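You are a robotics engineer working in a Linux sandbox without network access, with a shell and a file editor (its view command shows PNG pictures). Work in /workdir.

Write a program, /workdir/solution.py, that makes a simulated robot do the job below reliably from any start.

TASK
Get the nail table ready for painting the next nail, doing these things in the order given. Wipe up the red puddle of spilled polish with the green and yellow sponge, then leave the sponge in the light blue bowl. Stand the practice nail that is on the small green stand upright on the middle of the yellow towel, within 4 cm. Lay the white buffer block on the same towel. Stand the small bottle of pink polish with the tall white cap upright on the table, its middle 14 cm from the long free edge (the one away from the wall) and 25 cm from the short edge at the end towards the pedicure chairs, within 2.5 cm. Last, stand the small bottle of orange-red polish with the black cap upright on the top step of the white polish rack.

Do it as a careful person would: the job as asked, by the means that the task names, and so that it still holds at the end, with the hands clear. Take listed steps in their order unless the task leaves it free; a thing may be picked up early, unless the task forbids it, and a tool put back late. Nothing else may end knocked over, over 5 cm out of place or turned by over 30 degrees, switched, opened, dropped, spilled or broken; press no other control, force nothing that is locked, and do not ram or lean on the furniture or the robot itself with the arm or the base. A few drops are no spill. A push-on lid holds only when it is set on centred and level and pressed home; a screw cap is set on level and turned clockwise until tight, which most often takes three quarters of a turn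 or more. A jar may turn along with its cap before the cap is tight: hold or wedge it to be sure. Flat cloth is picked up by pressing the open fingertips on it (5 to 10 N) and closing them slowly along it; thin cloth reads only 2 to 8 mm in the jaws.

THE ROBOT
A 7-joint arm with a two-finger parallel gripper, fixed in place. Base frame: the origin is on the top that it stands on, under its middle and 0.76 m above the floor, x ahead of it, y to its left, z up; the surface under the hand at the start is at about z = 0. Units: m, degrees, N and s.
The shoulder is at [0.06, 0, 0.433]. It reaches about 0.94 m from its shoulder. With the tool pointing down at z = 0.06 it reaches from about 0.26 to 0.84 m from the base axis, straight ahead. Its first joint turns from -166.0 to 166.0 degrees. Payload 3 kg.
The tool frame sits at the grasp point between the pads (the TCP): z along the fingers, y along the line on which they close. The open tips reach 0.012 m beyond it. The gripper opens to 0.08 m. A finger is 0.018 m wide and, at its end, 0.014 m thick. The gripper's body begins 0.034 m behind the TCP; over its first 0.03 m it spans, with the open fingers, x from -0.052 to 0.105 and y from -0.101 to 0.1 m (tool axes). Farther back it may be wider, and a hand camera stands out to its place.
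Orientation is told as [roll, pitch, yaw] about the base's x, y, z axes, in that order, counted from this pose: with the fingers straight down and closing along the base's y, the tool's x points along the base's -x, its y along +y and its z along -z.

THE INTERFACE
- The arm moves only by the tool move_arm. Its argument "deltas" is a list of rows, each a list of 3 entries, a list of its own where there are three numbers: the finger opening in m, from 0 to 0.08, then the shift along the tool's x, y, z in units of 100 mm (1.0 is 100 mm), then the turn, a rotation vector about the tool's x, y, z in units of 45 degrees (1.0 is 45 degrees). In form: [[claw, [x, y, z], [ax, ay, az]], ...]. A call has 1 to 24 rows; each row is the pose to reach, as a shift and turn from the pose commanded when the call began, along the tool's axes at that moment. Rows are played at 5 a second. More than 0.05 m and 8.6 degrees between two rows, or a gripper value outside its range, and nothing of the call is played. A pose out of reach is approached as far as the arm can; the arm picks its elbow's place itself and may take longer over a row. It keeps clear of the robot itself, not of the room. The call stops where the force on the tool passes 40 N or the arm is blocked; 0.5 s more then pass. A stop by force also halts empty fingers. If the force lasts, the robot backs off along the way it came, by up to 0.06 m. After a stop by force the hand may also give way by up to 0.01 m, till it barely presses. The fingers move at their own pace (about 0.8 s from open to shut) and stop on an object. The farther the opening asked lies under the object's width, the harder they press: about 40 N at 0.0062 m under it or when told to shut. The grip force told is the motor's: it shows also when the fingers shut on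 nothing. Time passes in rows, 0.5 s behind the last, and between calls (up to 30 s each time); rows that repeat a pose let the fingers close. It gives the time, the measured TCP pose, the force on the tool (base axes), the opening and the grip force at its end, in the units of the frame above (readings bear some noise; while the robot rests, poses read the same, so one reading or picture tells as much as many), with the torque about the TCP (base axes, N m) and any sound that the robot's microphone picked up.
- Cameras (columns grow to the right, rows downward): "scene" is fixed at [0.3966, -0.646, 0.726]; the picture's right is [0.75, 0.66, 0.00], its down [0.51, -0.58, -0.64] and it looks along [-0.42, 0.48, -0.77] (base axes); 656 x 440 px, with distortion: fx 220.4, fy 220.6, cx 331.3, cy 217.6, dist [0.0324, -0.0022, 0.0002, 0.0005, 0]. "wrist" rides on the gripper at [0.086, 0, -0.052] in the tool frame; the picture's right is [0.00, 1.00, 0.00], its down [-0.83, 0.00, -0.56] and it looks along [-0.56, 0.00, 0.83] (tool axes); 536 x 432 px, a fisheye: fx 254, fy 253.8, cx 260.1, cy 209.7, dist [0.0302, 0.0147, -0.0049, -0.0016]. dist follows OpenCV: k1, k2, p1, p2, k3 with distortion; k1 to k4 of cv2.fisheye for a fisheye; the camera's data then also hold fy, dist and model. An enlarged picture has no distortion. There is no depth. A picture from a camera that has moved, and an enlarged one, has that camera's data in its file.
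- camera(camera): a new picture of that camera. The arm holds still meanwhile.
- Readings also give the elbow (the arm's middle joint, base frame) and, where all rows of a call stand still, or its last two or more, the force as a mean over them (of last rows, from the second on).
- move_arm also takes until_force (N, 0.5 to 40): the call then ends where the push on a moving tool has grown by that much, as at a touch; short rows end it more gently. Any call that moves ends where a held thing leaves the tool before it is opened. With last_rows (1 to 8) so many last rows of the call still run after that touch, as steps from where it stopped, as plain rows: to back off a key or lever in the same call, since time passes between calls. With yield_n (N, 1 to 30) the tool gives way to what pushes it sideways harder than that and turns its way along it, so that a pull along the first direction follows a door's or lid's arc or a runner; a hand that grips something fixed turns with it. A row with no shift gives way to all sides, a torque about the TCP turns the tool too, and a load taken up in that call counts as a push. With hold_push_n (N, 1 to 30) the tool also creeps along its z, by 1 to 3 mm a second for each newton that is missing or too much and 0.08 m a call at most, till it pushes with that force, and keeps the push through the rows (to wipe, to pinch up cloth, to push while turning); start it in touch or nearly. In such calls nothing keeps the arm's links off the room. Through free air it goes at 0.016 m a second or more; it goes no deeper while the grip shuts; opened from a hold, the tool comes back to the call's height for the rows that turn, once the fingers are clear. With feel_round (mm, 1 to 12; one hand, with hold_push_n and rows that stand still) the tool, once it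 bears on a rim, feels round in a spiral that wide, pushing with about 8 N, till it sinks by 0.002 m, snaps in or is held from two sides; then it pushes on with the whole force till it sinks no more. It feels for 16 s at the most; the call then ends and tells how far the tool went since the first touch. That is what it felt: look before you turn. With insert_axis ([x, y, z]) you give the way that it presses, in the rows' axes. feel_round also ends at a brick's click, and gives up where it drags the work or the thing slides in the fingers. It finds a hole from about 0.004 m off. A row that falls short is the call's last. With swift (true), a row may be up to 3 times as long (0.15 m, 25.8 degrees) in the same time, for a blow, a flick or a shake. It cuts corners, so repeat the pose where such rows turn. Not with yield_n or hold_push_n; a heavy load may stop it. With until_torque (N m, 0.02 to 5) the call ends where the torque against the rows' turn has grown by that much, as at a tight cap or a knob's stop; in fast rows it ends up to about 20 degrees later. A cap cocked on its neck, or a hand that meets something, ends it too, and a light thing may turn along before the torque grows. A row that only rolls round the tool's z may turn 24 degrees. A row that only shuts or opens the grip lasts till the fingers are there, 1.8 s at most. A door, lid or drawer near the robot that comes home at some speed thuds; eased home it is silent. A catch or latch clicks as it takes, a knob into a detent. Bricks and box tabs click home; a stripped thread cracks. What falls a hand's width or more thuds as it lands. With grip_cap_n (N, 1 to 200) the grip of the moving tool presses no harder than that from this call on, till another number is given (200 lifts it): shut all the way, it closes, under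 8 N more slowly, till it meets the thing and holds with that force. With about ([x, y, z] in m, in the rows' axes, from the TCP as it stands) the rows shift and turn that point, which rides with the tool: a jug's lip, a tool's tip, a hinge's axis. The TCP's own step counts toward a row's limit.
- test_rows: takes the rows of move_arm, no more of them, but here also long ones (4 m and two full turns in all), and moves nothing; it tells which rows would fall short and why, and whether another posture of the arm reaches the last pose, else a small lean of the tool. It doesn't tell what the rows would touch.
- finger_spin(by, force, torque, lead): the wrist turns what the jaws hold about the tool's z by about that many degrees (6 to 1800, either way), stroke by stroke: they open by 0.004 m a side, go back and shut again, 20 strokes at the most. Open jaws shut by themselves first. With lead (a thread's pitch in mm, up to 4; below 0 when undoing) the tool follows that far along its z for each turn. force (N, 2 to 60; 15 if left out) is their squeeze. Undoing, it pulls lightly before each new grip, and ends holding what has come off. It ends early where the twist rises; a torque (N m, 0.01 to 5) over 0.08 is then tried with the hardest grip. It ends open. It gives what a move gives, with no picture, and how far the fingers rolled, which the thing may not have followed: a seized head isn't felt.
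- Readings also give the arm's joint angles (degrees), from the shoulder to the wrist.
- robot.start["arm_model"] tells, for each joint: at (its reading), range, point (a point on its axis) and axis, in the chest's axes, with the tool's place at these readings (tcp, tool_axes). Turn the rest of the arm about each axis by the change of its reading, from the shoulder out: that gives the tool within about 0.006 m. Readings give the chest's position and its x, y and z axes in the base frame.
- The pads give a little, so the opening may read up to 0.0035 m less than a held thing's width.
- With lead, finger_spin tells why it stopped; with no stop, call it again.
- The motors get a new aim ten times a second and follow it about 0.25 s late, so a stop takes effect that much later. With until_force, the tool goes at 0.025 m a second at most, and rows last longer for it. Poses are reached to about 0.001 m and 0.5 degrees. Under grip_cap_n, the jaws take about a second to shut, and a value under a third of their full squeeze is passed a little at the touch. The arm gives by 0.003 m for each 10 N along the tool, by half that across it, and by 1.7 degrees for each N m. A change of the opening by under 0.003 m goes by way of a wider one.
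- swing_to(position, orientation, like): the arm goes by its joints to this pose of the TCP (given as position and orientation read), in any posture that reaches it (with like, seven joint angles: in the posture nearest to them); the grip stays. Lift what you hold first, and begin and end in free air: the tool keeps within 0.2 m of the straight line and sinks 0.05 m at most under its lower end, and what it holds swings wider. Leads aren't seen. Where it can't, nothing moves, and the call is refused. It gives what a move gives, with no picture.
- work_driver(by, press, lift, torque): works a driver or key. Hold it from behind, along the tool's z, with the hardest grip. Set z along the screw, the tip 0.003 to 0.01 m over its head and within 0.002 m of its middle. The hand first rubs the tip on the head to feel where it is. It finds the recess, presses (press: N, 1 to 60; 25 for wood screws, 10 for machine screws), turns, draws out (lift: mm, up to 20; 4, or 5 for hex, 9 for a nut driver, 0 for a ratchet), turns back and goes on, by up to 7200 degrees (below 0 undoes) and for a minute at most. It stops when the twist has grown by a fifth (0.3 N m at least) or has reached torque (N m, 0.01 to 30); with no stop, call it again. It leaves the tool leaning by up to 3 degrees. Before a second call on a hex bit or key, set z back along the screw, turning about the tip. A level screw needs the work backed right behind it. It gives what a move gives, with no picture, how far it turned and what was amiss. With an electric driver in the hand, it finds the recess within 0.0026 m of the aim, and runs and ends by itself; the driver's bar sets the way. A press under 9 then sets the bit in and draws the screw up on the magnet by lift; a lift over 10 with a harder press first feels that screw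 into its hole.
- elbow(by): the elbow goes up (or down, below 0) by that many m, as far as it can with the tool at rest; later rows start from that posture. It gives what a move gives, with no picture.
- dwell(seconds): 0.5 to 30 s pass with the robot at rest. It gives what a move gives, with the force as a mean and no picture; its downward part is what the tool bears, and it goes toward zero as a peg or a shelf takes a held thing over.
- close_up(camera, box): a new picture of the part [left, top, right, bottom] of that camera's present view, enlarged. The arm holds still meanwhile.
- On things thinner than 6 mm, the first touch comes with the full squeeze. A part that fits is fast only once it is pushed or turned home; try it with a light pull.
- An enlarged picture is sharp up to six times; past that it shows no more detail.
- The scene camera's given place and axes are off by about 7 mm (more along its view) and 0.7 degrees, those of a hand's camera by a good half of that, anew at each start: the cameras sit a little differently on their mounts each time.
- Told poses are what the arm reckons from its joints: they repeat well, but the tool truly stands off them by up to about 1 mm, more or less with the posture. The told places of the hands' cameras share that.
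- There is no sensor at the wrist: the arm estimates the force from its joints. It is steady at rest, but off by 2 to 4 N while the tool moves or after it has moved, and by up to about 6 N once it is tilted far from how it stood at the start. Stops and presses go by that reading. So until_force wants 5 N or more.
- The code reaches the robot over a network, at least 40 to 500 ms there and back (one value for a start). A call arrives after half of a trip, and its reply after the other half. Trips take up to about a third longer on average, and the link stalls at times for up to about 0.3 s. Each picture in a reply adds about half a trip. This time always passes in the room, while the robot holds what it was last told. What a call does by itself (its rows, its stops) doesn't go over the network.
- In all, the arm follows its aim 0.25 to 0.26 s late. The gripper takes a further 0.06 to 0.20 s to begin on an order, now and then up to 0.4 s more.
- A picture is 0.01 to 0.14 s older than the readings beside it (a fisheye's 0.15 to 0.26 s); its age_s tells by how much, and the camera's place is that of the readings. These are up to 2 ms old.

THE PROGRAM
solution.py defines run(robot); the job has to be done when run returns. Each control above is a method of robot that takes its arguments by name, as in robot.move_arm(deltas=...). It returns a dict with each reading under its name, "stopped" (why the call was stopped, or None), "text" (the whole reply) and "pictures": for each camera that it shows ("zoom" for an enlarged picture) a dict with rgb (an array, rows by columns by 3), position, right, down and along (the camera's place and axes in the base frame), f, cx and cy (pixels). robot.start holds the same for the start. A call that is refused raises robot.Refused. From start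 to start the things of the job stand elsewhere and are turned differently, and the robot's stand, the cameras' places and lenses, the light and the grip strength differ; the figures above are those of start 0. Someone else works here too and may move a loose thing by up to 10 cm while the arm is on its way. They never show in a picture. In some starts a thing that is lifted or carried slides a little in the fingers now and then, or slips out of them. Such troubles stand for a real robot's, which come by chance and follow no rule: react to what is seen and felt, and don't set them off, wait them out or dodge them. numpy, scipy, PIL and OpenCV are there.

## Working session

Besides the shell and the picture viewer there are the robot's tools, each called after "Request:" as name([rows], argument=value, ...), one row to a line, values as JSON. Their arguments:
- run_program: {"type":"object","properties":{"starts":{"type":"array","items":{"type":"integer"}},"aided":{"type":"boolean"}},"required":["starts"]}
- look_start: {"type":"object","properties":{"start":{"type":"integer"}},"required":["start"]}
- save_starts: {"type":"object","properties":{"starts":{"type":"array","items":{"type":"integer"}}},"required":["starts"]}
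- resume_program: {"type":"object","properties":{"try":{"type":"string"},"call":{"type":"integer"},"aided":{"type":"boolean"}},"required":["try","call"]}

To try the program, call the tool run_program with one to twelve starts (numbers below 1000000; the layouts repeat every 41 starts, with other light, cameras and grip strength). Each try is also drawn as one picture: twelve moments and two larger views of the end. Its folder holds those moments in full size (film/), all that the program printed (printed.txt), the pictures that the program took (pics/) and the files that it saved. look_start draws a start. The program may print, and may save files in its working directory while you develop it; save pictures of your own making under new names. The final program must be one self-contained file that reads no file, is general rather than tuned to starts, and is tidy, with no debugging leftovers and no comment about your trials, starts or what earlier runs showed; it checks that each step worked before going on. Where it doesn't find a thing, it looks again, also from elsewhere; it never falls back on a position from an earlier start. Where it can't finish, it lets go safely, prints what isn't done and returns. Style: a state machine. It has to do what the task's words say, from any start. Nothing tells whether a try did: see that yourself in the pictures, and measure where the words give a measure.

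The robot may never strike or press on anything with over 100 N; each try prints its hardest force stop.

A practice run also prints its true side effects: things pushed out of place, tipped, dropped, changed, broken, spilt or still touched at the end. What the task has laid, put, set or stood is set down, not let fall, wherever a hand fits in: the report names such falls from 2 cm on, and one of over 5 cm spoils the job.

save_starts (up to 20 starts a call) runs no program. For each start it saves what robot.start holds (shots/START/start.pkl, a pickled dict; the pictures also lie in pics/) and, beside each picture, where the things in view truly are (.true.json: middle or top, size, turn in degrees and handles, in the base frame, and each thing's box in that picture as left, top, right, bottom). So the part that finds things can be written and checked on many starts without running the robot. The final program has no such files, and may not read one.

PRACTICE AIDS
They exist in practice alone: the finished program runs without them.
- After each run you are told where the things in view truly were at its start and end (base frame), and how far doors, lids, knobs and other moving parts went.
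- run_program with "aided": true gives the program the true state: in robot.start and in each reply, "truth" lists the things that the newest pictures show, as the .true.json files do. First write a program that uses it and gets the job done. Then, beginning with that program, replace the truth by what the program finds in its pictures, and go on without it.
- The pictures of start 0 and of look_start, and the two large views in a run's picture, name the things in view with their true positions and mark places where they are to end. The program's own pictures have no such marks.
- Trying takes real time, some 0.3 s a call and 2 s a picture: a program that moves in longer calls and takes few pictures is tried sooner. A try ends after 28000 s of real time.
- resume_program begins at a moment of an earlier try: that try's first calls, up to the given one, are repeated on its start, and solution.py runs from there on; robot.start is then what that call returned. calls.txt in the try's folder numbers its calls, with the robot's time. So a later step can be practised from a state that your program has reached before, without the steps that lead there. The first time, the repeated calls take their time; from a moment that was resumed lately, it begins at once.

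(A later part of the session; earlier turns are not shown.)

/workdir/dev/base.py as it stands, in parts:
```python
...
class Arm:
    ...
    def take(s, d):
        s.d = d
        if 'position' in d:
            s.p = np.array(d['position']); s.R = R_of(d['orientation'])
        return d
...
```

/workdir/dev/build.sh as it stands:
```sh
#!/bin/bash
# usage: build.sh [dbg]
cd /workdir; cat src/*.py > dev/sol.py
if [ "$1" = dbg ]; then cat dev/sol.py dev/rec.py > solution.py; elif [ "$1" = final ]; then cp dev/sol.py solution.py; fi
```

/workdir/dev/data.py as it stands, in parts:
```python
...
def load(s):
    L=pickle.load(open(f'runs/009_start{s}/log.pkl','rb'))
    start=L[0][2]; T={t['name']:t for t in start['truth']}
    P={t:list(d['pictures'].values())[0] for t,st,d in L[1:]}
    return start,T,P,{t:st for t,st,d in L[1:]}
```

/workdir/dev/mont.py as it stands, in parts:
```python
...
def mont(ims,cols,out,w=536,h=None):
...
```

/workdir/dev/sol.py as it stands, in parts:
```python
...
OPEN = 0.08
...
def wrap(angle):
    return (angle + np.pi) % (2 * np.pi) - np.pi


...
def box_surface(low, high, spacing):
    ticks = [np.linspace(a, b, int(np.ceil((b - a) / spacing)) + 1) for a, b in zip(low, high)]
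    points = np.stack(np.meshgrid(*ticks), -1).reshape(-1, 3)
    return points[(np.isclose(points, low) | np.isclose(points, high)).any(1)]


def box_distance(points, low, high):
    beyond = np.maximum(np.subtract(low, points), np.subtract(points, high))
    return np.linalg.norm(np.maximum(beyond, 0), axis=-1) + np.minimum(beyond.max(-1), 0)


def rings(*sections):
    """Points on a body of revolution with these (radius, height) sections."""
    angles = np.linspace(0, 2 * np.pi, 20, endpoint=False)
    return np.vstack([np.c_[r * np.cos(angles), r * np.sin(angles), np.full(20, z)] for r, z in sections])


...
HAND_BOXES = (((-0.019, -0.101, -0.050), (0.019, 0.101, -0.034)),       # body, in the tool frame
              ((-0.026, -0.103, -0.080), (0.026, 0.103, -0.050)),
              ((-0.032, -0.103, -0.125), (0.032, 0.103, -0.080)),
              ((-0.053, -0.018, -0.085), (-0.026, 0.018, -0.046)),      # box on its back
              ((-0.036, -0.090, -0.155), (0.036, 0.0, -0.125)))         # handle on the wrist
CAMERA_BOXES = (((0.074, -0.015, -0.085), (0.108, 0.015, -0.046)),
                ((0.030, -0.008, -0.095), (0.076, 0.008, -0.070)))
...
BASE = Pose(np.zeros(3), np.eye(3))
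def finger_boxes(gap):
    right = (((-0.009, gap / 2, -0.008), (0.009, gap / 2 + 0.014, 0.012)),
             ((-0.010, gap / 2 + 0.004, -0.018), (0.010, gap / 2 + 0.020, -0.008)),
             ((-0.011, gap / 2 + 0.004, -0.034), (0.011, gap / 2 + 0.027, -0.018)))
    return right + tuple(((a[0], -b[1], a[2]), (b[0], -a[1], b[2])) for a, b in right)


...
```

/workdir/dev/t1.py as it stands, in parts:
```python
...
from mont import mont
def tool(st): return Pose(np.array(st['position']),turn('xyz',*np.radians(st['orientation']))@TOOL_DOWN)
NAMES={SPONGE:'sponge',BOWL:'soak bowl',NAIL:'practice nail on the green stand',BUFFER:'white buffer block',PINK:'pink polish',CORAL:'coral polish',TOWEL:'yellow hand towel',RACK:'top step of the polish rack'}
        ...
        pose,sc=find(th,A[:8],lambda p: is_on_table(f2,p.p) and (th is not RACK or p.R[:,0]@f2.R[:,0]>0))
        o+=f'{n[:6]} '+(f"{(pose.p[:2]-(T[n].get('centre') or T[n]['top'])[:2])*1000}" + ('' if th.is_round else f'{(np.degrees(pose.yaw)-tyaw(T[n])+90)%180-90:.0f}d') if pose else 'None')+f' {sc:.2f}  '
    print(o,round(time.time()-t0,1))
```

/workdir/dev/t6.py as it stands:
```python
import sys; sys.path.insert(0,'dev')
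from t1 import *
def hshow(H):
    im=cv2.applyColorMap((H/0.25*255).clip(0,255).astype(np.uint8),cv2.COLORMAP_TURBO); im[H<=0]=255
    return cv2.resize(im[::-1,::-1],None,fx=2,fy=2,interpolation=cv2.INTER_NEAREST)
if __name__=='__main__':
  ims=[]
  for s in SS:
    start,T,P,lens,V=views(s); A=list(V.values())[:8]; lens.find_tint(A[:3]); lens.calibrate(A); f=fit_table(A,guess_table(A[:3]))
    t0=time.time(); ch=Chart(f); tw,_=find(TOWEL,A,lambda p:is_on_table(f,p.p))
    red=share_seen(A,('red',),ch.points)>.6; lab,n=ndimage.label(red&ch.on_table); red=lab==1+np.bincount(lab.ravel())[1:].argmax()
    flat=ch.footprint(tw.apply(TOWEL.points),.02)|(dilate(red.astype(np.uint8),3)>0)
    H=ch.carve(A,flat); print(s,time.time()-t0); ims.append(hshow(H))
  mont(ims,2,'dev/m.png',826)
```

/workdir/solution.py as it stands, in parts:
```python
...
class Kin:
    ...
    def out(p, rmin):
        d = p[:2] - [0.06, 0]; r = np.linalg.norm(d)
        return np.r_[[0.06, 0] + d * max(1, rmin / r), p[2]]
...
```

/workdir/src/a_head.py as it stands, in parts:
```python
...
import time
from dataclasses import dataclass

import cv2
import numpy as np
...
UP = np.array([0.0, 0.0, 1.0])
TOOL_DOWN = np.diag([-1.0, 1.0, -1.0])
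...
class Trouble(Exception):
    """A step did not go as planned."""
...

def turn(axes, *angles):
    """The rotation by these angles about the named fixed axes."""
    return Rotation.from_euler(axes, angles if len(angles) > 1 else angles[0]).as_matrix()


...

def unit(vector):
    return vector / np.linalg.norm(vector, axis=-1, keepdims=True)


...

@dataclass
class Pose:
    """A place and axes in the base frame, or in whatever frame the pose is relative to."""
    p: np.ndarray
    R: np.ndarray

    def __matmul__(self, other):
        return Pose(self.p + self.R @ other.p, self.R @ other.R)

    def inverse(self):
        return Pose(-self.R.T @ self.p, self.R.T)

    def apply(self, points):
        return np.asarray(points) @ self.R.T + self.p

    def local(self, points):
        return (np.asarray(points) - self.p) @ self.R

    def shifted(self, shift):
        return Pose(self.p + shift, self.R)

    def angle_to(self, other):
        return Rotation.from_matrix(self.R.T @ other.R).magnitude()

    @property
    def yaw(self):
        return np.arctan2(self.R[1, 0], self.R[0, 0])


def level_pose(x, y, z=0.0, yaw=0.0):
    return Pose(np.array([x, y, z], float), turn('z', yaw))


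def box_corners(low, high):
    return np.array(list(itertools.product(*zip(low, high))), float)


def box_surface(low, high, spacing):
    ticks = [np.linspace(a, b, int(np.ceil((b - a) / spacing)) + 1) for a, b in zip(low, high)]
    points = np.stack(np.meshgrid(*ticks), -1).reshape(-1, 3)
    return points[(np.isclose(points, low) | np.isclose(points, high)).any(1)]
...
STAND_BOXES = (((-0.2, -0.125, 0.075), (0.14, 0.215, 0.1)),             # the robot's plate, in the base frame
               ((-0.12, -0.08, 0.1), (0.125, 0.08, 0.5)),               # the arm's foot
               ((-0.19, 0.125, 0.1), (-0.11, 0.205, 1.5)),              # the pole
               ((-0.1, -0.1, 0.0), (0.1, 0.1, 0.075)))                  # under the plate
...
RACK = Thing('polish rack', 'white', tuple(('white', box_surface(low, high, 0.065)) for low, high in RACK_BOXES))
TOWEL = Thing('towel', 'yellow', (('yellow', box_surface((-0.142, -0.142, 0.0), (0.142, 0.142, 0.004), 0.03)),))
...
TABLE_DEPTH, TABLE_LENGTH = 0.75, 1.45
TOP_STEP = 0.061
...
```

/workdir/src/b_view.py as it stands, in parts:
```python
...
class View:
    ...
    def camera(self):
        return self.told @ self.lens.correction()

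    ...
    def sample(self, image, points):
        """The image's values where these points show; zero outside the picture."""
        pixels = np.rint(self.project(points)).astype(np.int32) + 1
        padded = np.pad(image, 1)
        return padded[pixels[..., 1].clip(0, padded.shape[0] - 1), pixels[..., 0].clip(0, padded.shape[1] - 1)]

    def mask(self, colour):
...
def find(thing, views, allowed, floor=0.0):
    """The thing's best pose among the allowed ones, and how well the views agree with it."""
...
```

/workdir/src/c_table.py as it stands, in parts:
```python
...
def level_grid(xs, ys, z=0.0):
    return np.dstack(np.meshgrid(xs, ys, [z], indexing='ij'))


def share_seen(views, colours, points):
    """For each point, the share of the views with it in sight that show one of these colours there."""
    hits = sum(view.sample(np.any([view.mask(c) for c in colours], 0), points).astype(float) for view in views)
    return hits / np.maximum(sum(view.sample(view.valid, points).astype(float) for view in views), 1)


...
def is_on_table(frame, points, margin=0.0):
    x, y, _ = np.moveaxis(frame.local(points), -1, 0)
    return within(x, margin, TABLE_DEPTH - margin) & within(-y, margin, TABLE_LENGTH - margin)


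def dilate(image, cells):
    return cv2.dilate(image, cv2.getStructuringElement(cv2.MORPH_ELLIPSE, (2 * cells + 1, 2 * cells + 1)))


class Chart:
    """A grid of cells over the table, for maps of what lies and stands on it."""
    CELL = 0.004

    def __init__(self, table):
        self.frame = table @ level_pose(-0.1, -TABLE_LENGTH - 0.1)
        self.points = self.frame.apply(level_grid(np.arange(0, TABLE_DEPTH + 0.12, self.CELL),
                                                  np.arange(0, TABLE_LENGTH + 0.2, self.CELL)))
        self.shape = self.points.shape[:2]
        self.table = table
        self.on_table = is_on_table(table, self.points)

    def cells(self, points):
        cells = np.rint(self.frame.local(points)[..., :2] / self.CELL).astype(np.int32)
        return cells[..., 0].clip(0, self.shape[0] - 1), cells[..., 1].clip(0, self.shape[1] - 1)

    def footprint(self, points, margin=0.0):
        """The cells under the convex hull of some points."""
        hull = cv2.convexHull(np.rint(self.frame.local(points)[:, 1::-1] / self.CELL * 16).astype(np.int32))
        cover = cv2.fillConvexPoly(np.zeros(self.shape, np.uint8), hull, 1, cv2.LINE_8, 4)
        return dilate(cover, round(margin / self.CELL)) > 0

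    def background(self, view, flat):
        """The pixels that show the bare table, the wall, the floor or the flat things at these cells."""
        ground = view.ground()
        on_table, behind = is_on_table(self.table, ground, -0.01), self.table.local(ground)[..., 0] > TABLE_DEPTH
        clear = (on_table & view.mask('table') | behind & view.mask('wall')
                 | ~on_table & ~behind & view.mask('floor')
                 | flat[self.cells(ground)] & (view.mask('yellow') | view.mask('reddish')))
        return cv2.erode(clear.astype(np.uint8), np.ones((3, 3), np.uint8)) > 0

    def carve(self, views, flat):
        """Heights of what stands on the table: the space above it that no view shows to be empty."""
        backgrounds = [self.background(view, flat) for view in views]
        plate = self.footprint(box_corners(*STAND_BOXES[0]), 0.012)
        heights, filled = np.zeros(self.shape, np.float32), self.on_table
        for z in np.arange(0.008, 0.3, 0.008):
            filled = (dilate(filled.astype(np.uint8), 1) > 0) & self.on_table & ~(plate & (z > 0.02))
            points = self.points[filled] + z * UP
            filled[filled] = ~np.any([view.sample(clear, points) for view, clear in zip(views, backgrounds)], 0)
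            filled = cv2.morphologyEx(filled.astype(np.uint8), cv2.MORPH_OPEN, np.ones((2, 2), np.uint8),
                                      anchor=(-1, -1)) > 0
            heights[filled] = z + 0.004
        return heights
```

View /workdir/dev/m.png

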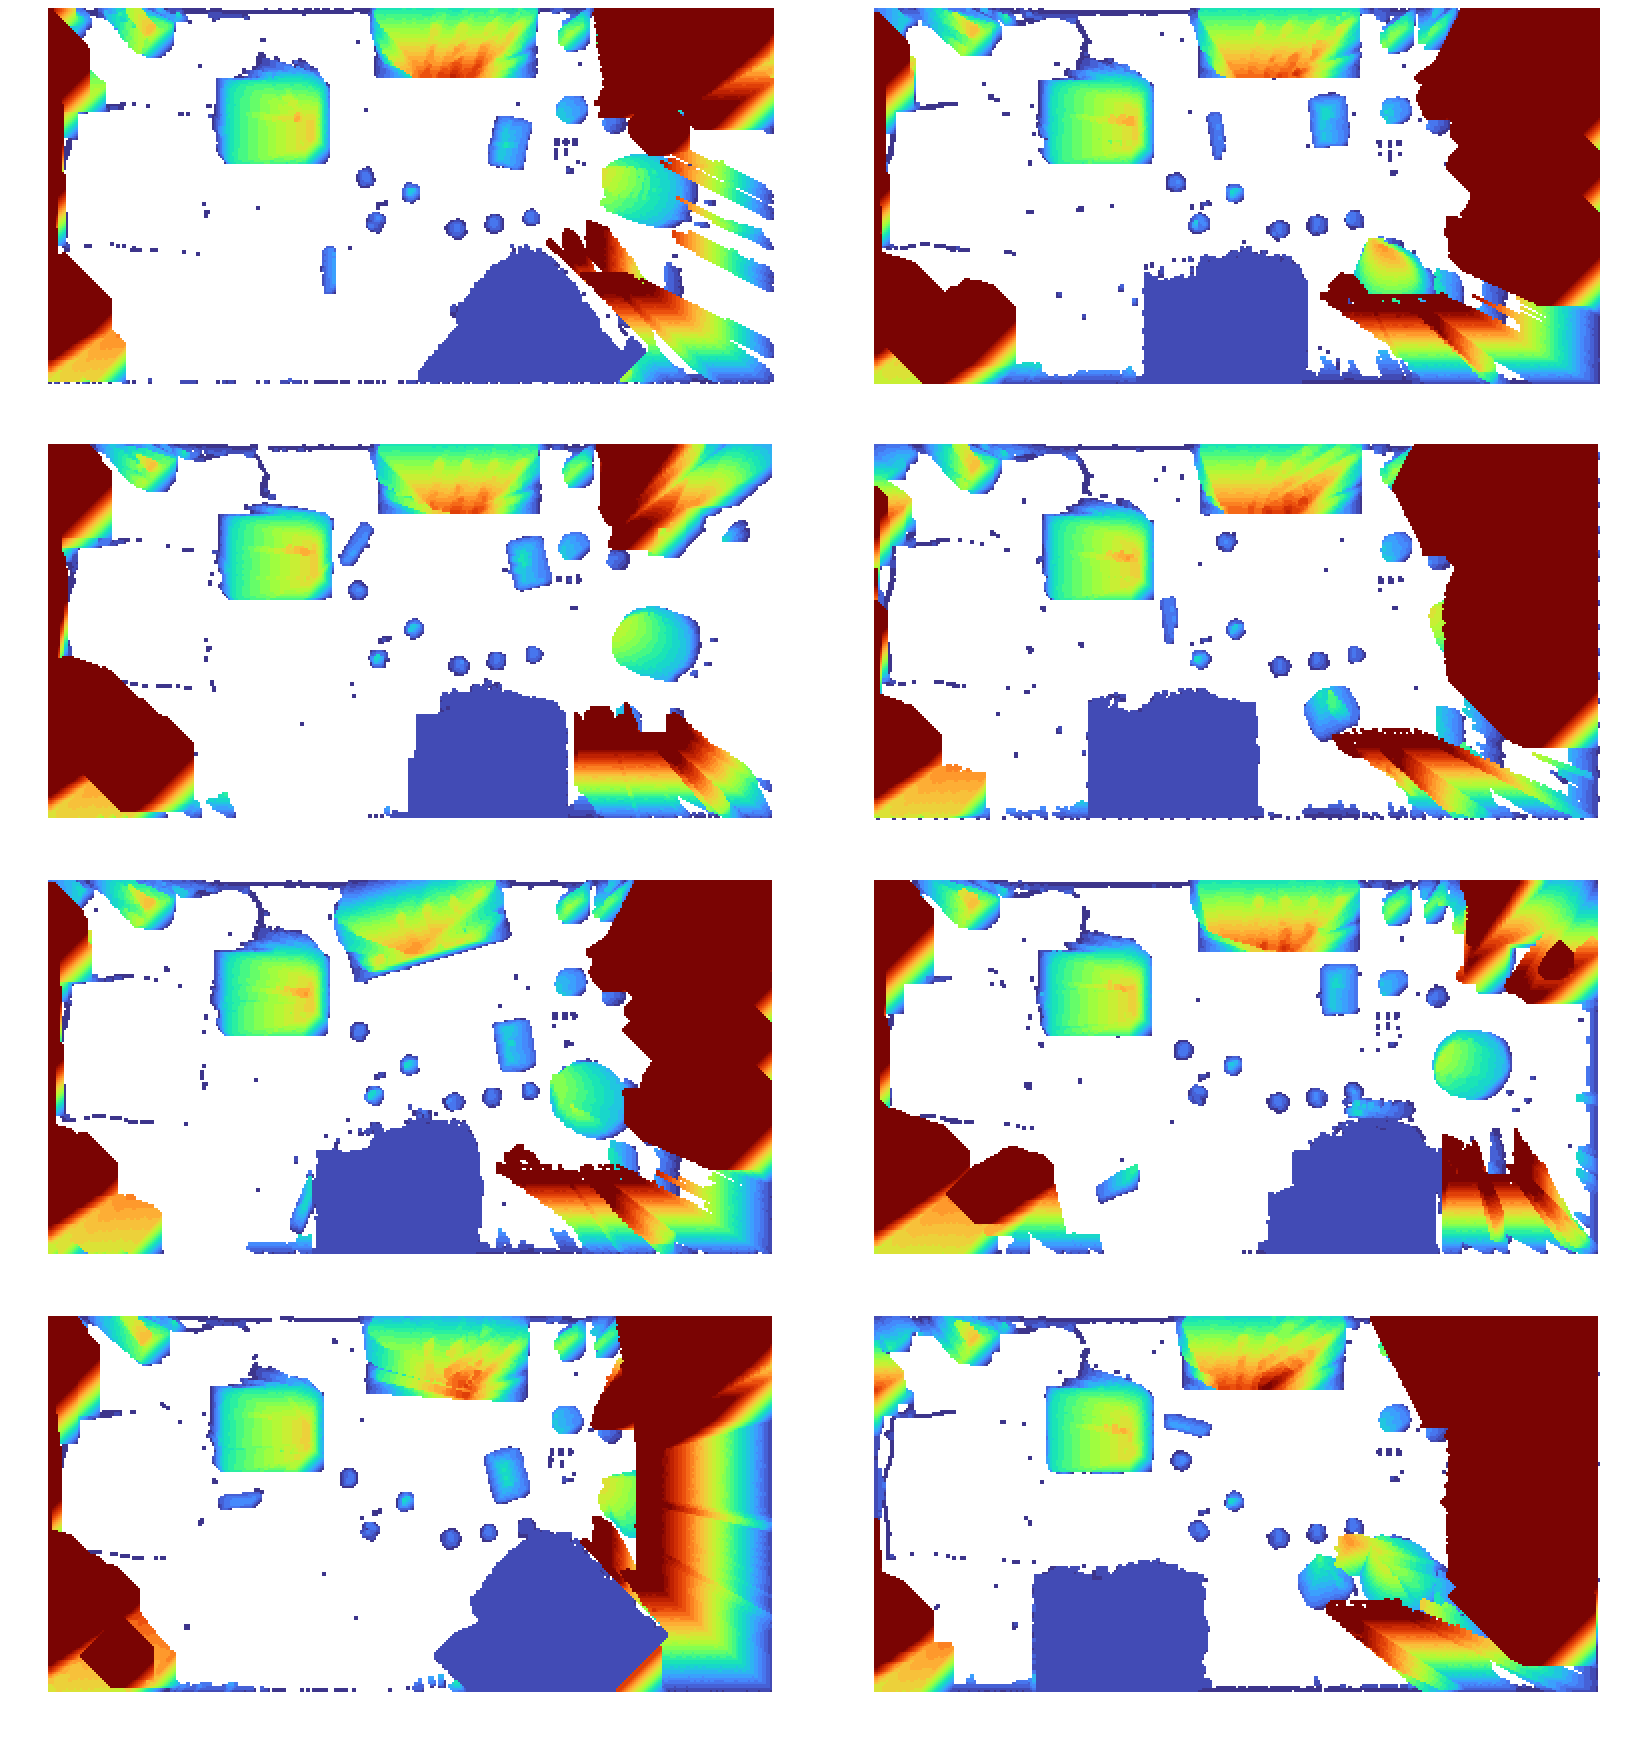

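```bash
cd /workdir; python3 - <<'E'
import pickle,numpy as np,glob
np.set_printoptions(precision=3,suppress=True,linewidth=200)
d=pickle.load(open('shots/0/start.pkl','rb')); m=d['arm_model']
for k,v in m.items(): print(k,np.array(v).tolist() if not isinstance(v,str) else v)
print(d.keys())
P=[]
for s in range(41):
    d=pickle.load(open(f'shots/{s}/start.pkl','rb')); P.append(np.r_[d['position'],d['orientation'],d['joint angles'],d['chest position']])
P=np.array(P); print(P.min(0),P.max(0),sep='\n')
E
cat runs/008_start0/calls.txt | cut -c1-220 | head -20; df -h /workdir | tail -1; cat runs/009_start3/log.txt | cut -c1-200
```

```text
at [69.89, -4.94, 3.4, 143.7, 0.49, 41.29, 72.96]
range [[-164.0, 164.0], [-99.0, 99.0], [-164.0, 164.0], [6.0, 174.0], [-164.0, 164.0], [-33.0, 179.0], [-209.0, 119.0]]
point [[0.06, 0.0, 0.0], [0.06, 0.0, 0.0], [0.0506, -0.0256, 0.3149], [0.0743, 0.0532, 0.322], [0.1661, 0.3546, 0.0876], [0.1661, 0.3546, 0.0876], [0.1919, 0.4386, -0.0195]]
axis [[0.0, 0.0, 1.0], [-0.939, 0.3439, 0.0], [-0.0296, -0.0809, 0.9963], [-0.9577, 0.2878, -0.0051], [0.1934, 0.6301, -0.752], [-0.9558, 0.294, 0.0006], [-0.0008, -0.0008, -1.0]]
slides [False, False, False, False, False, False, False]
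tcp [0.1918, 0.4386, -0.1195]
tool_axes [[-1.0, 0.0011, 0.0008], [0.0011, 1.0, -0.0008], [-0.0008, -0.0008, -1.0]]
dict_keys(['stopped', 'text', 'time_s', 'position', 'orientation', 'ft_force', 'wrist_torque', 'finger_gap', 'gripper_force', 'joint angles', 'elbow', 'chest position', 'chest axes', 'pictures', 'arm_model'])
[ -0.013  -0.257   0.227  -0.2    -0.1    -0.1   -37.7   -25.3   -49.3   130.8   -15.9    30.2   -37.7    -0.     -0.      0.433]
[  0.559   0.5     0.36    0.1     0.1     0.4    94.5    12.2    51.9   157.3    22.3    49.3    94.2     0.      0.      0.433]
1 4.4 s move_arm
2 6.1 s move_arm
3 10.0 s move_arm
4 11.4 s move_arm
5 12.7 s move_arm
6 13.6 s move_arm
7 19.0 s move_arm
8 20.0 s move_arm
9 21.6 s move_arm
10 21.8 s camera
11 23.4 s move_arm
12 24.8 s move_arm
13 25.7 s move_arm
14 31.2 s move_arm
15 32.1 s move_arm
16 33.8 s move_arm
17 34.0 s camera
18 35.5 s move_arm
19 36.8 s move_arm
20 37.7 s move_arm
/dev/vda        252G  1.7G   80G   3% /
s65 5 3.0 [ 65. -35.  -0. 151.  -0.  86.  -0.] [0.] [64.5, -35.4, 0.5, 151.2, 0.3, 86.0, -0.3] None
s5 11 5.8 [  5. -35.  -0. 151.  -0.  86.  -0.] [0.] [5.0, -35.1, 0.0, 151.1, -0.1, 86.2, -0.1] None
s-55 17 8.6 [-55. -35.   0. 151.  -0.  86.   0.] [0.] [-56.2, -35.0, 1.0, 151.0, 0.5, 86.3, -0.5] None
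e3 25 12.1 [ -58.  -31.    0.  165.   -0.   46. -103.] [0.] [-58.7, -30.5, 0.5, 165.0, 0.3, 45.6, -103.6] None
e2 31 14.5 [ -20.  -19.    0.  159.   -0.   40. -155.] [0.] [-19.4, -19.0, -0.7, 159.2, -0.3, 39.9, -154.9] None
e1 40 18.9 [ 30.   1.  -0. 120.  -3.  71. -13.] [0.] [19.8, 1.3, 10.6, 119.7, -3.5, 70.6, -13.1] None
e4 48 22.4 [  4.   4.  -0. 133.  -0.  43.  89.] [0.] [8.1, 3.9, -4.1, 133.4, 0.7, 42.6, 88.5] None
e5 53 25.1 [-21.   3.   0. 144.   5.  40.  20.] [0.] [-20.6, 3.2, 0.1, 144.0, 5.0, 40.1, 20.3] None
buf 61 27.9 [ 35.   1.  -0. 147.  -0.  57.  -0.] [0.] [7.9, 1.4, 27.1, 146.9, -1.1, 56.9, 0.7] None
```

```bash
cd /workdir; python3 - <<'E'
s=open('src/a_head.py').read()
a=s.index("def turn("); b=s.index("def unit(")
s=s[:a]+'''def turn(axis, angle):
    """The rotation by an angle, or one for each of many angles, about 'x', 'y' or 'z'."""
    return Rotation.from_rotvec(np.multiply.outer(angle, np.eye(3)['xyz'.index(axis)])).as_matrix()


def tool_axes(yaw, tilt):
    """The tool's axes, fingers down and closing level. A positive tilt raises the side with the camera."""
    return turn('z', yaw) @ turn('y', tilt) @ TOOL_DOWN


'''+s[b:]
a=s.index("@dataclass\nclass Pose"); b=s.index("def box_corners")
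s=s[:a]+'''@dataclass
class Pose:
    """A place and axes, or an array of them, in the base frame or in whatever frame they are relative to."""
    p: np.ndarray
    R: np.ndarray

    def __matmul__(self, other):
        return Pose(self.p + (self.R @ other.p[..., None])[..., 0], self.R @ other.R)

    def __getitem__(self, index):
        return Pose(self.p[index], self.R[index])

    def __len__(self):
        return len(self.p)

    def flat(self):
        return Pose(self.p.reshape(-1, 3), self.R.reshape(-1, 3, 3))

    def inverse(self):
        return Pose(-(self.p[..., None, :] @ self.R)[..., 0, :], self.R.swapaxes(-1, -2))

    def apply(self, points):
        return np.asarray(points) @ self.R.swapaxes(-1, -2) + (self.p if self.p.ndim == 1 else self.p[..., None, :])

    def local(self, points):
        return (np.asarray(points) - self.p) @ self.R

    def shifted(self, shift):
        return Pose(self.p + shift, self.R)

    def distance_to(self, other):
        return np.linalg.norm(self.p - other.p, axis=-1)

    def angle_to(self, other):
        return np.arccos(np.clip(((self.R * other.R).sum((-1, -2)) - 1) / 2, -1, 1))

    @property
    def yaw(self):
        return np.arctan2(self.R[..., 1, 0], self.R[..., 0, 0])


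def stack(poses):
    return Pose(np.vstack([pose.flat().p for pose in poses]), np.vstack([pose.flat().R for pose in poses]))


def level_pose(x, y, z=0.0, yaw=0.0):
    x, y, z, yaw = np.broadcast_arrays(x, y, z, yaw)
    return Pose(np.stack([x, y, z], -1).astype(float), turn('z', yaw))


'''+s[b:]
s=s.replace("from dataclasses import dataclass\n","from dataclasses import dataclass\nfrom enum import Enum, auto\n")
open('src/a_head.py','w').write(s)
s=open('dev/t1.py').read()
s=s.replace("turn('xyz',*np.radians(st['orientation']))","Rotation.from_euler('xyz',st['orientation'],degrees=True).as_matrix()").replace("if pose else","if pose is not None else")
open('dev/t1.py','w').write(s)
s=open('src/c_table.py').read()
a=s.index("class Chart:")
s=s[:a]+'''class Chart:
    """A grid of cells over the table, for maps of what lies and stands on it."""
    CELL = 0.004
    TALLEST = 0.22          # taken for the height of what no view shows

    def __init__(self, table):
        self.table = table
        self.frame = table @ level_pose(-0.3, -TABLE_LENGTH - 0.1)
        self.points = self.frame.apply(level_grid(np.arange(0, TABLE_DEPTH + 0.31, self.CELL),
                                                  np.arange(0, TABLE_LENGTH + 0.2, self.CELL)))
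        self.shape = self.points.shape[:2]
        self.on_table = is_on_table(table, self.points)

    def cells(self, points):
        cells = np.rint(self.frame.local(points)[..., :2] / self.CELL).astype(np.int32)
        return cells[..., 0].clip(0, self.shape[0] - 1), cells[..., 1].clip(0, self.shape[1] - 1)

    def grown(self, cover, margin):
        size = 2 * round(margin / self.CELL) + 1
        return cv2.dilate(cover.astype(np.uint8), cv2.getStructuringElement(cv2.MORPH_ELLIPSE, (size, size))) > 0

    def footprint(self, points, margin=0.0):
        """The cells under the convex hull of some points."""
        hull = cv2.convexHull(np.rint(self.frame.local(points)[:, 1::-1] / self.CELL * 16).astype(np.int32))
        return self.grown(cv2.fillConvexPoly(np.zeros(self.shape, np.uint8), hull, 1, cv2.LINE_8, 4), margin)

    def background(self, view, flat):
        """The pixels that show the bare table, the wall, the floor or the flat things at these cells."""
        ground = view.ground()
        on_table, behind = is_on_table(self.table, ground, -0.01), self.table.local(ground)[..., 0] > TABLE_DEPTH
        clear = (on_table & view.mask('table') | behind & view.mask('wall')
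                 | ~on_table & ~behind & view.mask('floor')
                 | flat[self.cells(ground)] & (view.mask('yellow') | view.mask('reddish')))
        return cv2.erode(clear.astype(np.uint8), np.ones((3, 3), np.uint8)) > 0

    def carve(self, views, flat):
        """Heights of what stands on the table: the space above it that no view shows to be empty."""
        backgrounds = [self.background(view, flat) for view in views]
        plate = self.footprint(box_corners(*STAND_BOXES[0]), 0.012)
        heights, filled = np.zeros(self.shape, np.float32), self.on_table
        allowed = self.on_table & ~plate
        for level, z in enumerate(np.arange(0.008, self.TALLEST, 0.008)):
            filled = self.grown(filled, self.CELL) & allowed
            points = self.points[filled] + z * UP
            filled[filled] = ~np.any([view.sample(clear, points) for view, clear in zip(views, backgrounds)], 0)
            heights[filled] = z + 0.004
            if level == 1:
                allowed &= self.grown(filled, 0.016)
        return heights * self.grown(heights > 0.015, 0.008)


def find_puddle(views, chart):
    """The cells of the largest flat red patch on the table."""
    labels, count = ndimage.label((share_seen(views, ('red',), chart.points) > 0.6) & chart.on_table)
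    areas = np.bincount(labels.ravel(), minlength=2)[1:] * chart.CELL ** 2
    if areas.max() < 0.0008:
        raise Trouble('the puddle is not in sight')
    return labels == 1 + areas.argmax()


def find_slot(views, rack):
    """From where to where along the rack its top step is free."""
    along = np.arange(-0.16, 0.161, 0.004)
    above_step = np.stack(np.meshgrid(along, [-0.008, 0.0, 0.008], TOP_STEP + np.arange(0.008, 0.07, 0.008),
                                      indexing='ij'), -1)[..., [1, 0, 2]]
    clear = share_seen(views, ('white', 'wall', 'table'), rack.apply(above_step)).mean((1, 2))
    labels, count = ndimage.label(clear > 0.75 * clear.max())
    free = along[labels == 1 + np.bincount(labels)[1:].argmax()]
    if np.ptp(free) < 0.05:
        raise Trouble("no free place is in sight on the rack's top step")
    return free[0], free[-1]
'''
s=s.replace('''def dilate(image, cells):
    return cv2.dilate(image, cv2.getStructuringElement(cv2.MORPH_ELLIPSE, (2 * cells + 1, 2 * cells + 1)))


''','')
open('src/c_table.py','w').write(s)
s=open('dev/t6.py').read()
a=s.index("    red=share"); b=s.index("    H=ch")
s=s[:a]+'''    red=find_puddle(A,ch); flat=ch.footprint(tw.apply(TOWEL.points),.02)|ch.grown(red,.012)
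    rk,_=find(RACK,A,lambda p:is_on_table(f,p.p) and p.R[:,0]@f.R[:,0]>0); print(find_slot(A,rk),red.sum()*16)
    along = np.arange(-0.16, 0.161, 0.008); ab=np.stack(np.meshgrid(along, [-0.008, 0.0, 0.008], TOP_STEP + np.arange(0.008, 0.07, 0.008),indexing='ij'), -1)[..., [1, 0, 2]]
    print(''.join(str(min(9,int(x*10))) for x in share_seen(A, ('white', 'wall', 'table'), rk.apply(ab)).mean((1, 2))))
'''+s[b:]
s=s.replace("im[::-1,::-1],None,fx=2,fy=2","im[:65:-1,::-1],None,fx=2,fy=2").replace("mont(ims,2,'dev/m.png',826)","mont(ims,2,'dev/m.png',700)")
open('dev/t6.py','w').write(s)
E
dev/build.sh; python3 dev/t6.py
```

```text
(np.float64(0.06000000000000019), np.float64(0.16000000000000028)) 3616
99855546652003765200357731278999999999999
3 0.9976329803466797
(np.float64(0.05600000000000019), np.float64(0.16000000000000028)) 3840
99755545552003565100467721279999999999999
4 0.8679945468902588
(np.float64(0.052000000000000185), np.float64(0.16000000000000028)) 3600
99655546761004775101478821489999999999999
9 0.8596851825714111
(np.float64(0.06000000000000019), np.float64(0.16000000000000028)) 3696
98755555541012554101357621278999999999999
14 0.8636026382446289
(np.float64(0.06000000000000019), np.float64(0.16000000000000028)) 3776
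98755445652002565100367721278999999999999
16 0.8956325054168701
(np.float64(0.06000000000000019), np.float64(0.16000000000000028)) 3744
99745556761004665101467731279999999999999
17 0.9591584205627441
(np.float64(0.06000000000000019), np.float64(0.16000000000000028)) 3728
88745557651003465101466611379999999999999
20 0.9536101818084717
(np.float64(0.06000000000000019), np.float64(0.16000000000000028)) 3664
99655544532001355210357751168999999999999
35 0.9697957038879395
```

View /workdir/dev/m.png

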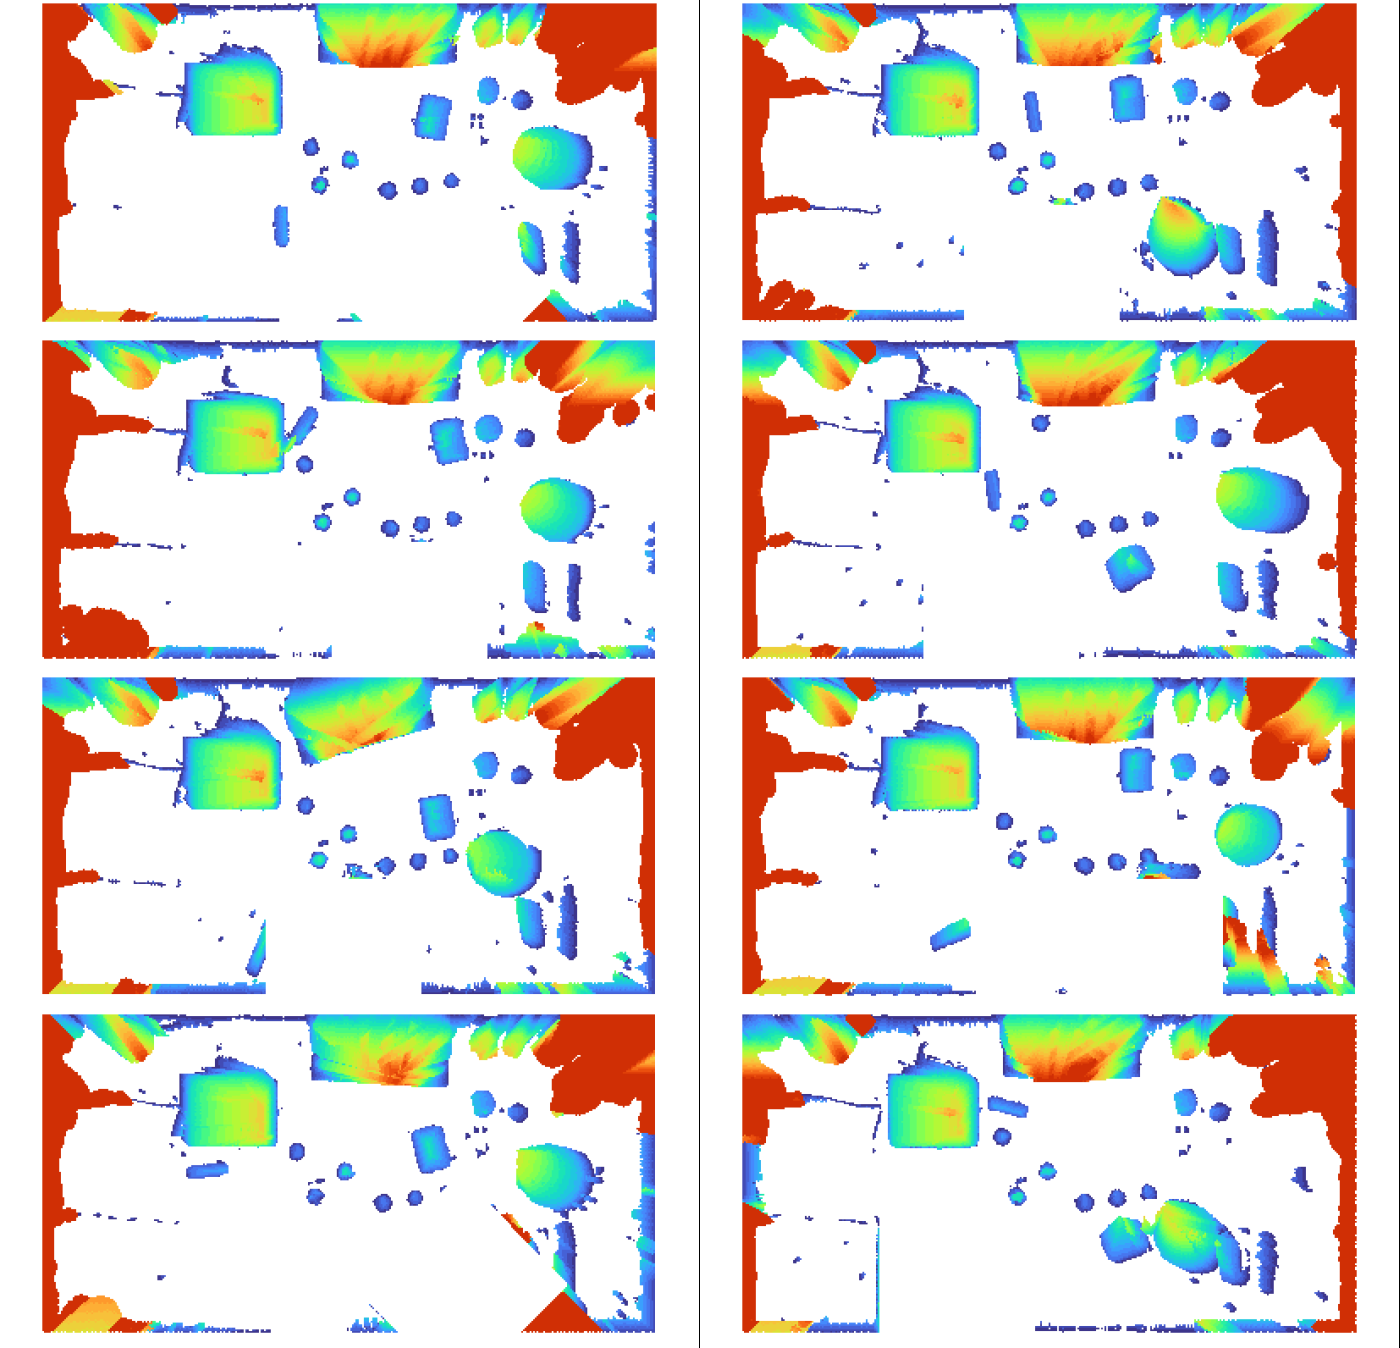

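```bash
cd /workdir; python3 - <<'E'
s=open('src/c_table.py').read()
a=s.index("    def carve("); b=s.index("def find_puddle")
s=s[:a]+'''    def carve(self, views, flat):
        """Heights of what stands on the table: each column ends where the views show a gap in it."""
        backgrounds = [self.background(view, flat) for view in views]
        heights = np.zeros(self.shape, np.float32)
        growing = is_on_table(self.table, self.points, 0.012) & ~self.footprint(box_corners(*STAND_BOXES[0]), 0.012)
        for z in np.arange(0.008, self.TALLEST, 0.008):
            points = self.points[growing] + z * UP
            empty = np.any([view.sample(clear, points) for view, clear in zip(views, backgrounds)], 0)
            heights[growing] = np.where(empty, heights[growing], z + 0.004)
            growing &= heights > z - 0.016
        heights = cv2.morphologyEx(heights, cv2.MORPH_OPEN, np.ones((3, 3), np.uint8))
        return heights * self.grown(heights > 0.015, 0.008)


'''+s[b:]
open('src/c_table.py','w').write(s)
E
cat > src/d_arm.py <<'E'


# ----------------------------------------------------------------------------------------------------- the arm

SHOULDER = np.array([0.06, 0.0])


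def to_station(tools):
    """Tool poses as azimuth, radius and height from the first joint's axis, twist of the wrist, and tilt."""
    x, y = np.moveaxis(tools.p[..., :2] - SHOULDER, -1, 0)
    azimuth, yaw = np.arctan2(y, x), np.arctan2(-tools.R[..., 0, 1], tools.R[..., 1, 1])
    twist = wrap(azimuth - yaw + np.pi / 4) - np.pi / 4
    return np.stack([azimuth, np.hypot(x, y), tools.p[..., 2], twist,
                     np.arctan2(tools.R[..., 2, 0], -tools.R[..., 2, 2])], -1)


def from_station(stations):
    azimuth, radius, height, twist, tilt = np.asarray(stations).T
    return Pose(np.stack([SHOULDER[0] + radius * np.cos(azimuth), SHOULDER[1] + radius * np.sin(azimuth), height], -1),
                tool_axes(azimuth - twist, tilt))


def straight(start, goal, step=0.005):
    """Poses on the straight way from one pose to another, the first left out."""
    count = 1 + int(max(start.distance_to(goal) / step, start.angle_to(goal) / 0.04))
    shares = np.arange(1, count + 1)[:, None] / count
    spin = Rotation.from_matrix(start.R.T @ goal.R).as_rotvec()
    return Pose(start.p + shares * (goal.p - start.p), start.R @ Rotation.from_rotvec(shares * spin).as_matrix())


class Linkage:
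    """The arm's kinematics, for many postures at once."""

    def __init__(self, start):
        model, chest = start['arm_model'], np.array(start['chest position'])
        self.at = np.radians(model['at'])
        self.low, self.high = np.radians(model['range']).T
        self.points, self.axes = np.array(model['point']) + chest, unit(np.array(model['axis']))
        self.tool = Pose(np.array(model['tcp']) + chest, Rotation.from_matrix(model['tool_axes']).inv().as_matrix())

    def forward(self, angles):
        """The tool's poses, and a point on each joint's axis and the axis itself."""
        link, points, axes = stack([BASE] * len(angles)), [], []
        for point, axis, angle in zip(self.points, self.axes, (angles - self.at).T):
            points.append(link.p + link.R @ point)
            axes.append(link.R @ axis)
            spin = Rotation.from_rotvec(np.outer(angle, axis)).as_matrix()
            link = link @ Pose(point - spin @ point, spin)
        return link @ self.tool, np.stack(points, 1), np.stack(axes, 1)

    def solve(self, tools):
        """Joint angles for these poses with the elbow up, and by how much each pose is missed."""
        angles = np.tile(np.radians([0.0, 10, 0, 130, 0, 40, 0]), (len(tools), 1))
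        angles[:, [0, 6]] = to_station(tools)[:, [0, 3]]
        angles, misses = angles.clip(self.low, self.high), np.ones(len(tools))
        for _ in range(30):
            busy = misses > 0.0005
            if not busy.any():
                break
            now, points, axes = self.forward(angles[busy])
            error = np.c_[tools.p[busy] - now.p, 0.15 * np.cross(now.R, tools.R[busy], axis=1).sum(-1)]
            jacobian = np.dstack([np.cross(axes, now.p[:, None] - points), 0.3 * axes])
            slack = np.minimum(angles[busy] - self.low, self.high - angles[busy])
            weighted = jacobian * ((slack / 0.25).clip(0.01, 1) * [1, 1, 0.1, 1, 1, 1, 1])[..., None]
            gram = jacobian.swapaxes(1, 2) @ weighted + 1e-4 * np.eye(6)
            step = (weighted @ np.linalg.solve(gram, error[..., None]))[..., 0]
            step *= np.minimum(1, 0.35 / (abs(step).max(1, keepdims=True) + 1e-9))
            angles[busy] = (angles[busy] + step).clip(self.low, self.high)
            misses[busy] = np.linalg.norm(error, axis=1)
        return angles, misses


class Arm:
    """The robot's controls, in terms of poses."""

    def __init__(self, robot):
        self.robot = robot
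        self.claw = OPEN
        self.read(robot.start)

    def read(self, reply):
        self.pose = Pose(np.array(reply['position'], float),
                         Rotation.from_euler('xyz', reply['orientation'], degrees=True).as_matrix() @ TOOL_DOWN)
        self.gap = reply['finger_gap']
        self.joints = np.radians(reply['joint angles'])
        self.stopped = reply.get('stopped')

    def rows(self, poses):
        shifts = self.pose.inverse() @ poses
        turns = Rotation.from_matrix(shifts.R).as_rotvec(degrees=True)
        return [[self.claw, (10 * shift).tolist(), (spin / 45).tolist()] for shift, spin in zip(shifts.p, turns)]

    def play(self, poses, **options):
        """Moves through poses, one to a row. Tells whether it got through without a stop."""
        for first in range(0, len(poses), 20):
            self.read(self.robot.move_arm(deltas=self.rows(poses[first:first + 20]), **options))
            if self.stopped or self.pose.distance_to(poses[:first + 20][-1]) > 0.008:
                return False
        return True

    def follow(self, path, step=0.04, **options):
        """Moves along closely spaced poses, in rows no longer than the step."""
        kept, last = [], self.pose
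        for index in range(len(path) - 1):
            if last.distance_to(path[index + 1]) > step or last.angle_to(path[index + 1]) > np.radians(7.5):
                kept.append(index)
                last = path[index]
        return self.play(path[kept + [len(path) - 1]], **options)

    def move_to(self, goal, step=0.03, **options):
        return self.follow(straight(self.pose, goal, min(step, 0.005)), step, **options)

    def set_fingers(self, opening, **options):
        self.claw = float(opening)
        self.play(stack([self.pose] * 2), **options)

    def swing(self, goal, angles):
        orientation = Rotation.from_matrix(goal.R @ TOOL_DOWN).as_euler('xyz', degrees=True)
        self.read(self.robot.swing_to(position=goal.p.tolist(), orientation=orientation.tolist(),
                                      like=np.degrees(angles).tolist()))

    def raise_elbow(self):
        self.read(self.robot.elbow(by=0.3))

    def picture(self):
        time.sleep(0.25)        # a picture is up to this much older than the call
        return self.robot.camera(camera='wrist')['pictures']['wrist']
E
cat > src/e_plan.py <<'E'


# ---------------------------------------------------------------------------------------------------- planning

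HAND_POINTS = np.vstack([box_surface(low, high, 0.015) for low, high in HAND_BOXES + CAMERA_BOXES])
WRIST_POINTS = rings(*[(0.046, z) for z in np.arange(-0.15, -0.29, -0.04)])
NO_POINTS = np.zeros((0, 3))
HOVER = 0.08            # how far before a grip or a set-down the hand stops to look
BLOCKED = 1000.0        # the cost of a pose that would touch something or is out of reach


def hand_points(gap):
    return np.vstack([box_surface(low, high, 0.01) for low, high in finger_boxes(gap)] + [HAND_POINTS, WRIST_POINTS])


def backed_off(tools, distance):
    """The poses from which the hand comes to these: back along a line halfway between its own axis and plumb."""
    return tools.shifted(distance * unit(UP - tools.R[..., 2]))


def crowding(clearance, wanted=0.025):
    return (np.clip(1 - clearance / wanted, 0, None) * 3) ** 2


class Room:
    """How far points are from the wall, the robot's stand and what stands on the table, up to 0.08 m."""
    REACH, LEVELS = 20, 76

    def __init__(self, chart):
        self.chart = chart
        levels = chart.CELL * np.arange(self.LEVELS)[:, None, None]
        fixed = (TABLE_DEPTH - chart.table.local(chart.points)[..., 0]).clip(0).astype(np.float32) ** 2
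        for low, high in STAND_BOXES:
            level_part = box_distance(chart.points[..., :2], low[:2], high[:2]).clip(0) ** 2
            plumb_part = np.maximum(low[2] - levels, levels - high[2]).clip(0) ** 2
            fixed = np.minimum(fixed, level_part.astype(np.float32) + plumb_part.astype(np.float32))
        self.fixed = np.minimum(fixed / chart.CELL ** 2, self.REACH ** 2).astype(np.uint16)
        self.squares = self.fixed

    def furnish(self, heights):
        self.squares = self.fixed.copy()
        rises = np.arange(self.REACH, dtype=np.uint16)[:, None, None] ** 2
        for level in range(1, 1 + round(heights.max() / self.chart.CELL)):
            free = (heights < (level - 0.5) * self.chart.CELL).astype(np.uint8)
            level_part = (cv2.distanceTransform(free, cv2.DIST_L2, 5).clip(0, self.REACH) ** 2).astype(np.uint16)
            above = self.squares[level:level + self.REACH]
            np.minimum(above, level_part + rises[:len(above)], out=above)
        np.minimum(self.squares[0], self.squares[1], out=self.squares[0])

    def distance(self, points):
        """For points in the chart's frame."""
        x, y, z = np.moveaxis(np.rint(points / self.chart.CELL).astype(np.int32), -1, 0)
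        return self.squares.take(np.ravel_multi_index((z, x, y), self.squares.shape, mode='clip'))

    def clearance(self, poses, points):
        """For each pose, the least distance of these points of its frame."""
        poses = self.chart.frame.inverse() @ poses
        squares = [self.distance(poses[first:first + 200].apply(points)).min(1, initial=self.REACH ** 2)
                   for first in range(0, len(poses), 200)]
        return np.sqrt(np.concatenate(squares + [[]])) * self.chart.CELL


@dataclass
class Site:
    """The poses that a thing may have where the hand works on it, and what takes up room there."""
    stances: Pose
    gap: float
    load: np.ndarray                    # the thing's points that have to stay clear, in its own frame
    sweep: tuple = ()                   # shifts of the thing, in its own frame, that belong to the work
    preference: np.ndarray = 0.0        # a cost for each stance


class Planner:
    def __init__(self, linkage, room):
        self.linkage, self.room = linkage, room

    def posture_cost(self, tools):
        """Grows as a joint nears its stop, the arm its full stretch, or the forearm something in the room."""
        angles, misses = self.linkage.solve(tools)
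        slack = np.minimum(angles - self.linkage.low, self.linkage.high - angles)
        cost = (np.clip(1 - slack / [0.3, 0.3, 0.3, 0.2, 0.3, 0.3, 0.4], 0, None) ** 2).sum(1) * 12
        cost += crowding(angles[:, 3] - 0.5, 0.6) + abs(angles[:, 2])
        elbow, wrist = self.linkage.forward(angles)[1][:, [3, 5]].swapaxes(0, 1)
        forearm = wrist[:, None] + np.array([0.0, 0.2, 0.4])[:, None] * (elbow - wrist)[:, None]
        squares = self.room.distance(self.room.chart.frame.local(forearm)).min(1)
        clearance = np.sqrt(squares) * self.room.chart.CELL - 0.06
        return cost + crowding(clearance, 0.02) + BLOCKED * ((misses > 0.002) | (clearance < 0))

    def site_costs(self, site, grips, now):
        """The cost of each stance (rows) with each grip (columns); grips are tool poses in the thing's frame."""
        stances = site.stances[np.repeat(np.arange(len(site.stances)), len(grips))]
        tools = (site.stances[:, None] @ grips).flat()
        hand = hand_points(site.gap)
        cost = 0.3 * abs(to_station(tools)[:, 3] - to_station(now)[3])
        cost += BLOCKED * (tools.apply(HAND_POINTS[::3])[..., 2].min(1) < 0.008)
        shifts = [backed_off(tools, distance).p - tools.p for distance in (0.0, 0.02, 0.045, HOVER)]
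        hand_room, load_room = np.ones((2, len(tools)))
        for shift in shifts + [stances.R @ np.array(stroke) for stroke in site.sweep]:
            free = (cost < BLOCKED) & (hand_room > 0.003)
            hand_room[free] = np.minimum(hand_room[free], self.room.clearance(tools.shifted(shift)[free], hand))
            load = self.room.clearance(stances.shifted(shift)[free], site.load)
            load_room[free] = np.minimum(load_room[free], load)
            cost[free] += 8 * (load < 0.003)
        cost += crowding(hand_room) + BLOCKED * (hand_room < 0.003) + 0.5 * crowding(load_room, 0.015)
        for poses in (tools, backed_off(tools, HOVER)):
            free = cost < BLOCKED
            if free.any():
                cost[free] += 0.5 * self.posture_cost(poses[free]) ** 1.2
        return cost.reshape(-1, len(grips)) + np.reshape(site.preference, (-1, 1))

    def path(self, start, goal, points, loaded):
        """Poses from one tool pose to another: up, round the first joint and down, as low as is safe if loaded."""
        ends, options = to_station(stack([start, goal])), []
        for cruise, (near, far) in itertools.product((0.0, 0.13, 0.16, 0.19, 0.23, 0.28, 0.34),
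                                                     ((0.0, 1.0), (0.3, 0.58), (0.35, 0.4))):
            raised = np.maximum(ends, [-np.inf, near, cruise, -np.inf, -np.inf])
            drawn_in = np.minimum(raised, [np.inf, far, np.inf, np.inf, np.inf])
            corners = [ends[0], raised[0], drawn_in[0], drawn_in[1], raised[1], ends[1]]
            legs = [np.linspace(a, b, 2 + int(np.linalg.norm((b - a) * [max(a[1], b[1]), 1, 1, 0, 0]) / 0.012
                                              + abs((b - a) @ [1, 0, 0, -1, 0]) / 0.05 + abs(b - a)[4] / 0.05))[1:]
                    for a, b in zip(corners, corners[1:])]
            path = from_station(np.vstack(legs))
            clearance = self.room.clearance(path, points)
            if clearance.min() >= min(0.008, clearance[0], clearance[-1]):
                height = path.p[:, 2].mean()
                options.append((0.3 * crowding(clearance, 0.04).sum() + 0.03 * len(path) + 15 * height * loaded, path))
        for _, path in sorted(options, key=lambda option: option[0]):
            if self.posture_cost(path[2::2]).max() < BLOCKED:
                return path
        raise Trouble('there is no free way')
E
dev/build.sh; python3 dev/t6.py >/dev/null
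```

```text
(no output)
```

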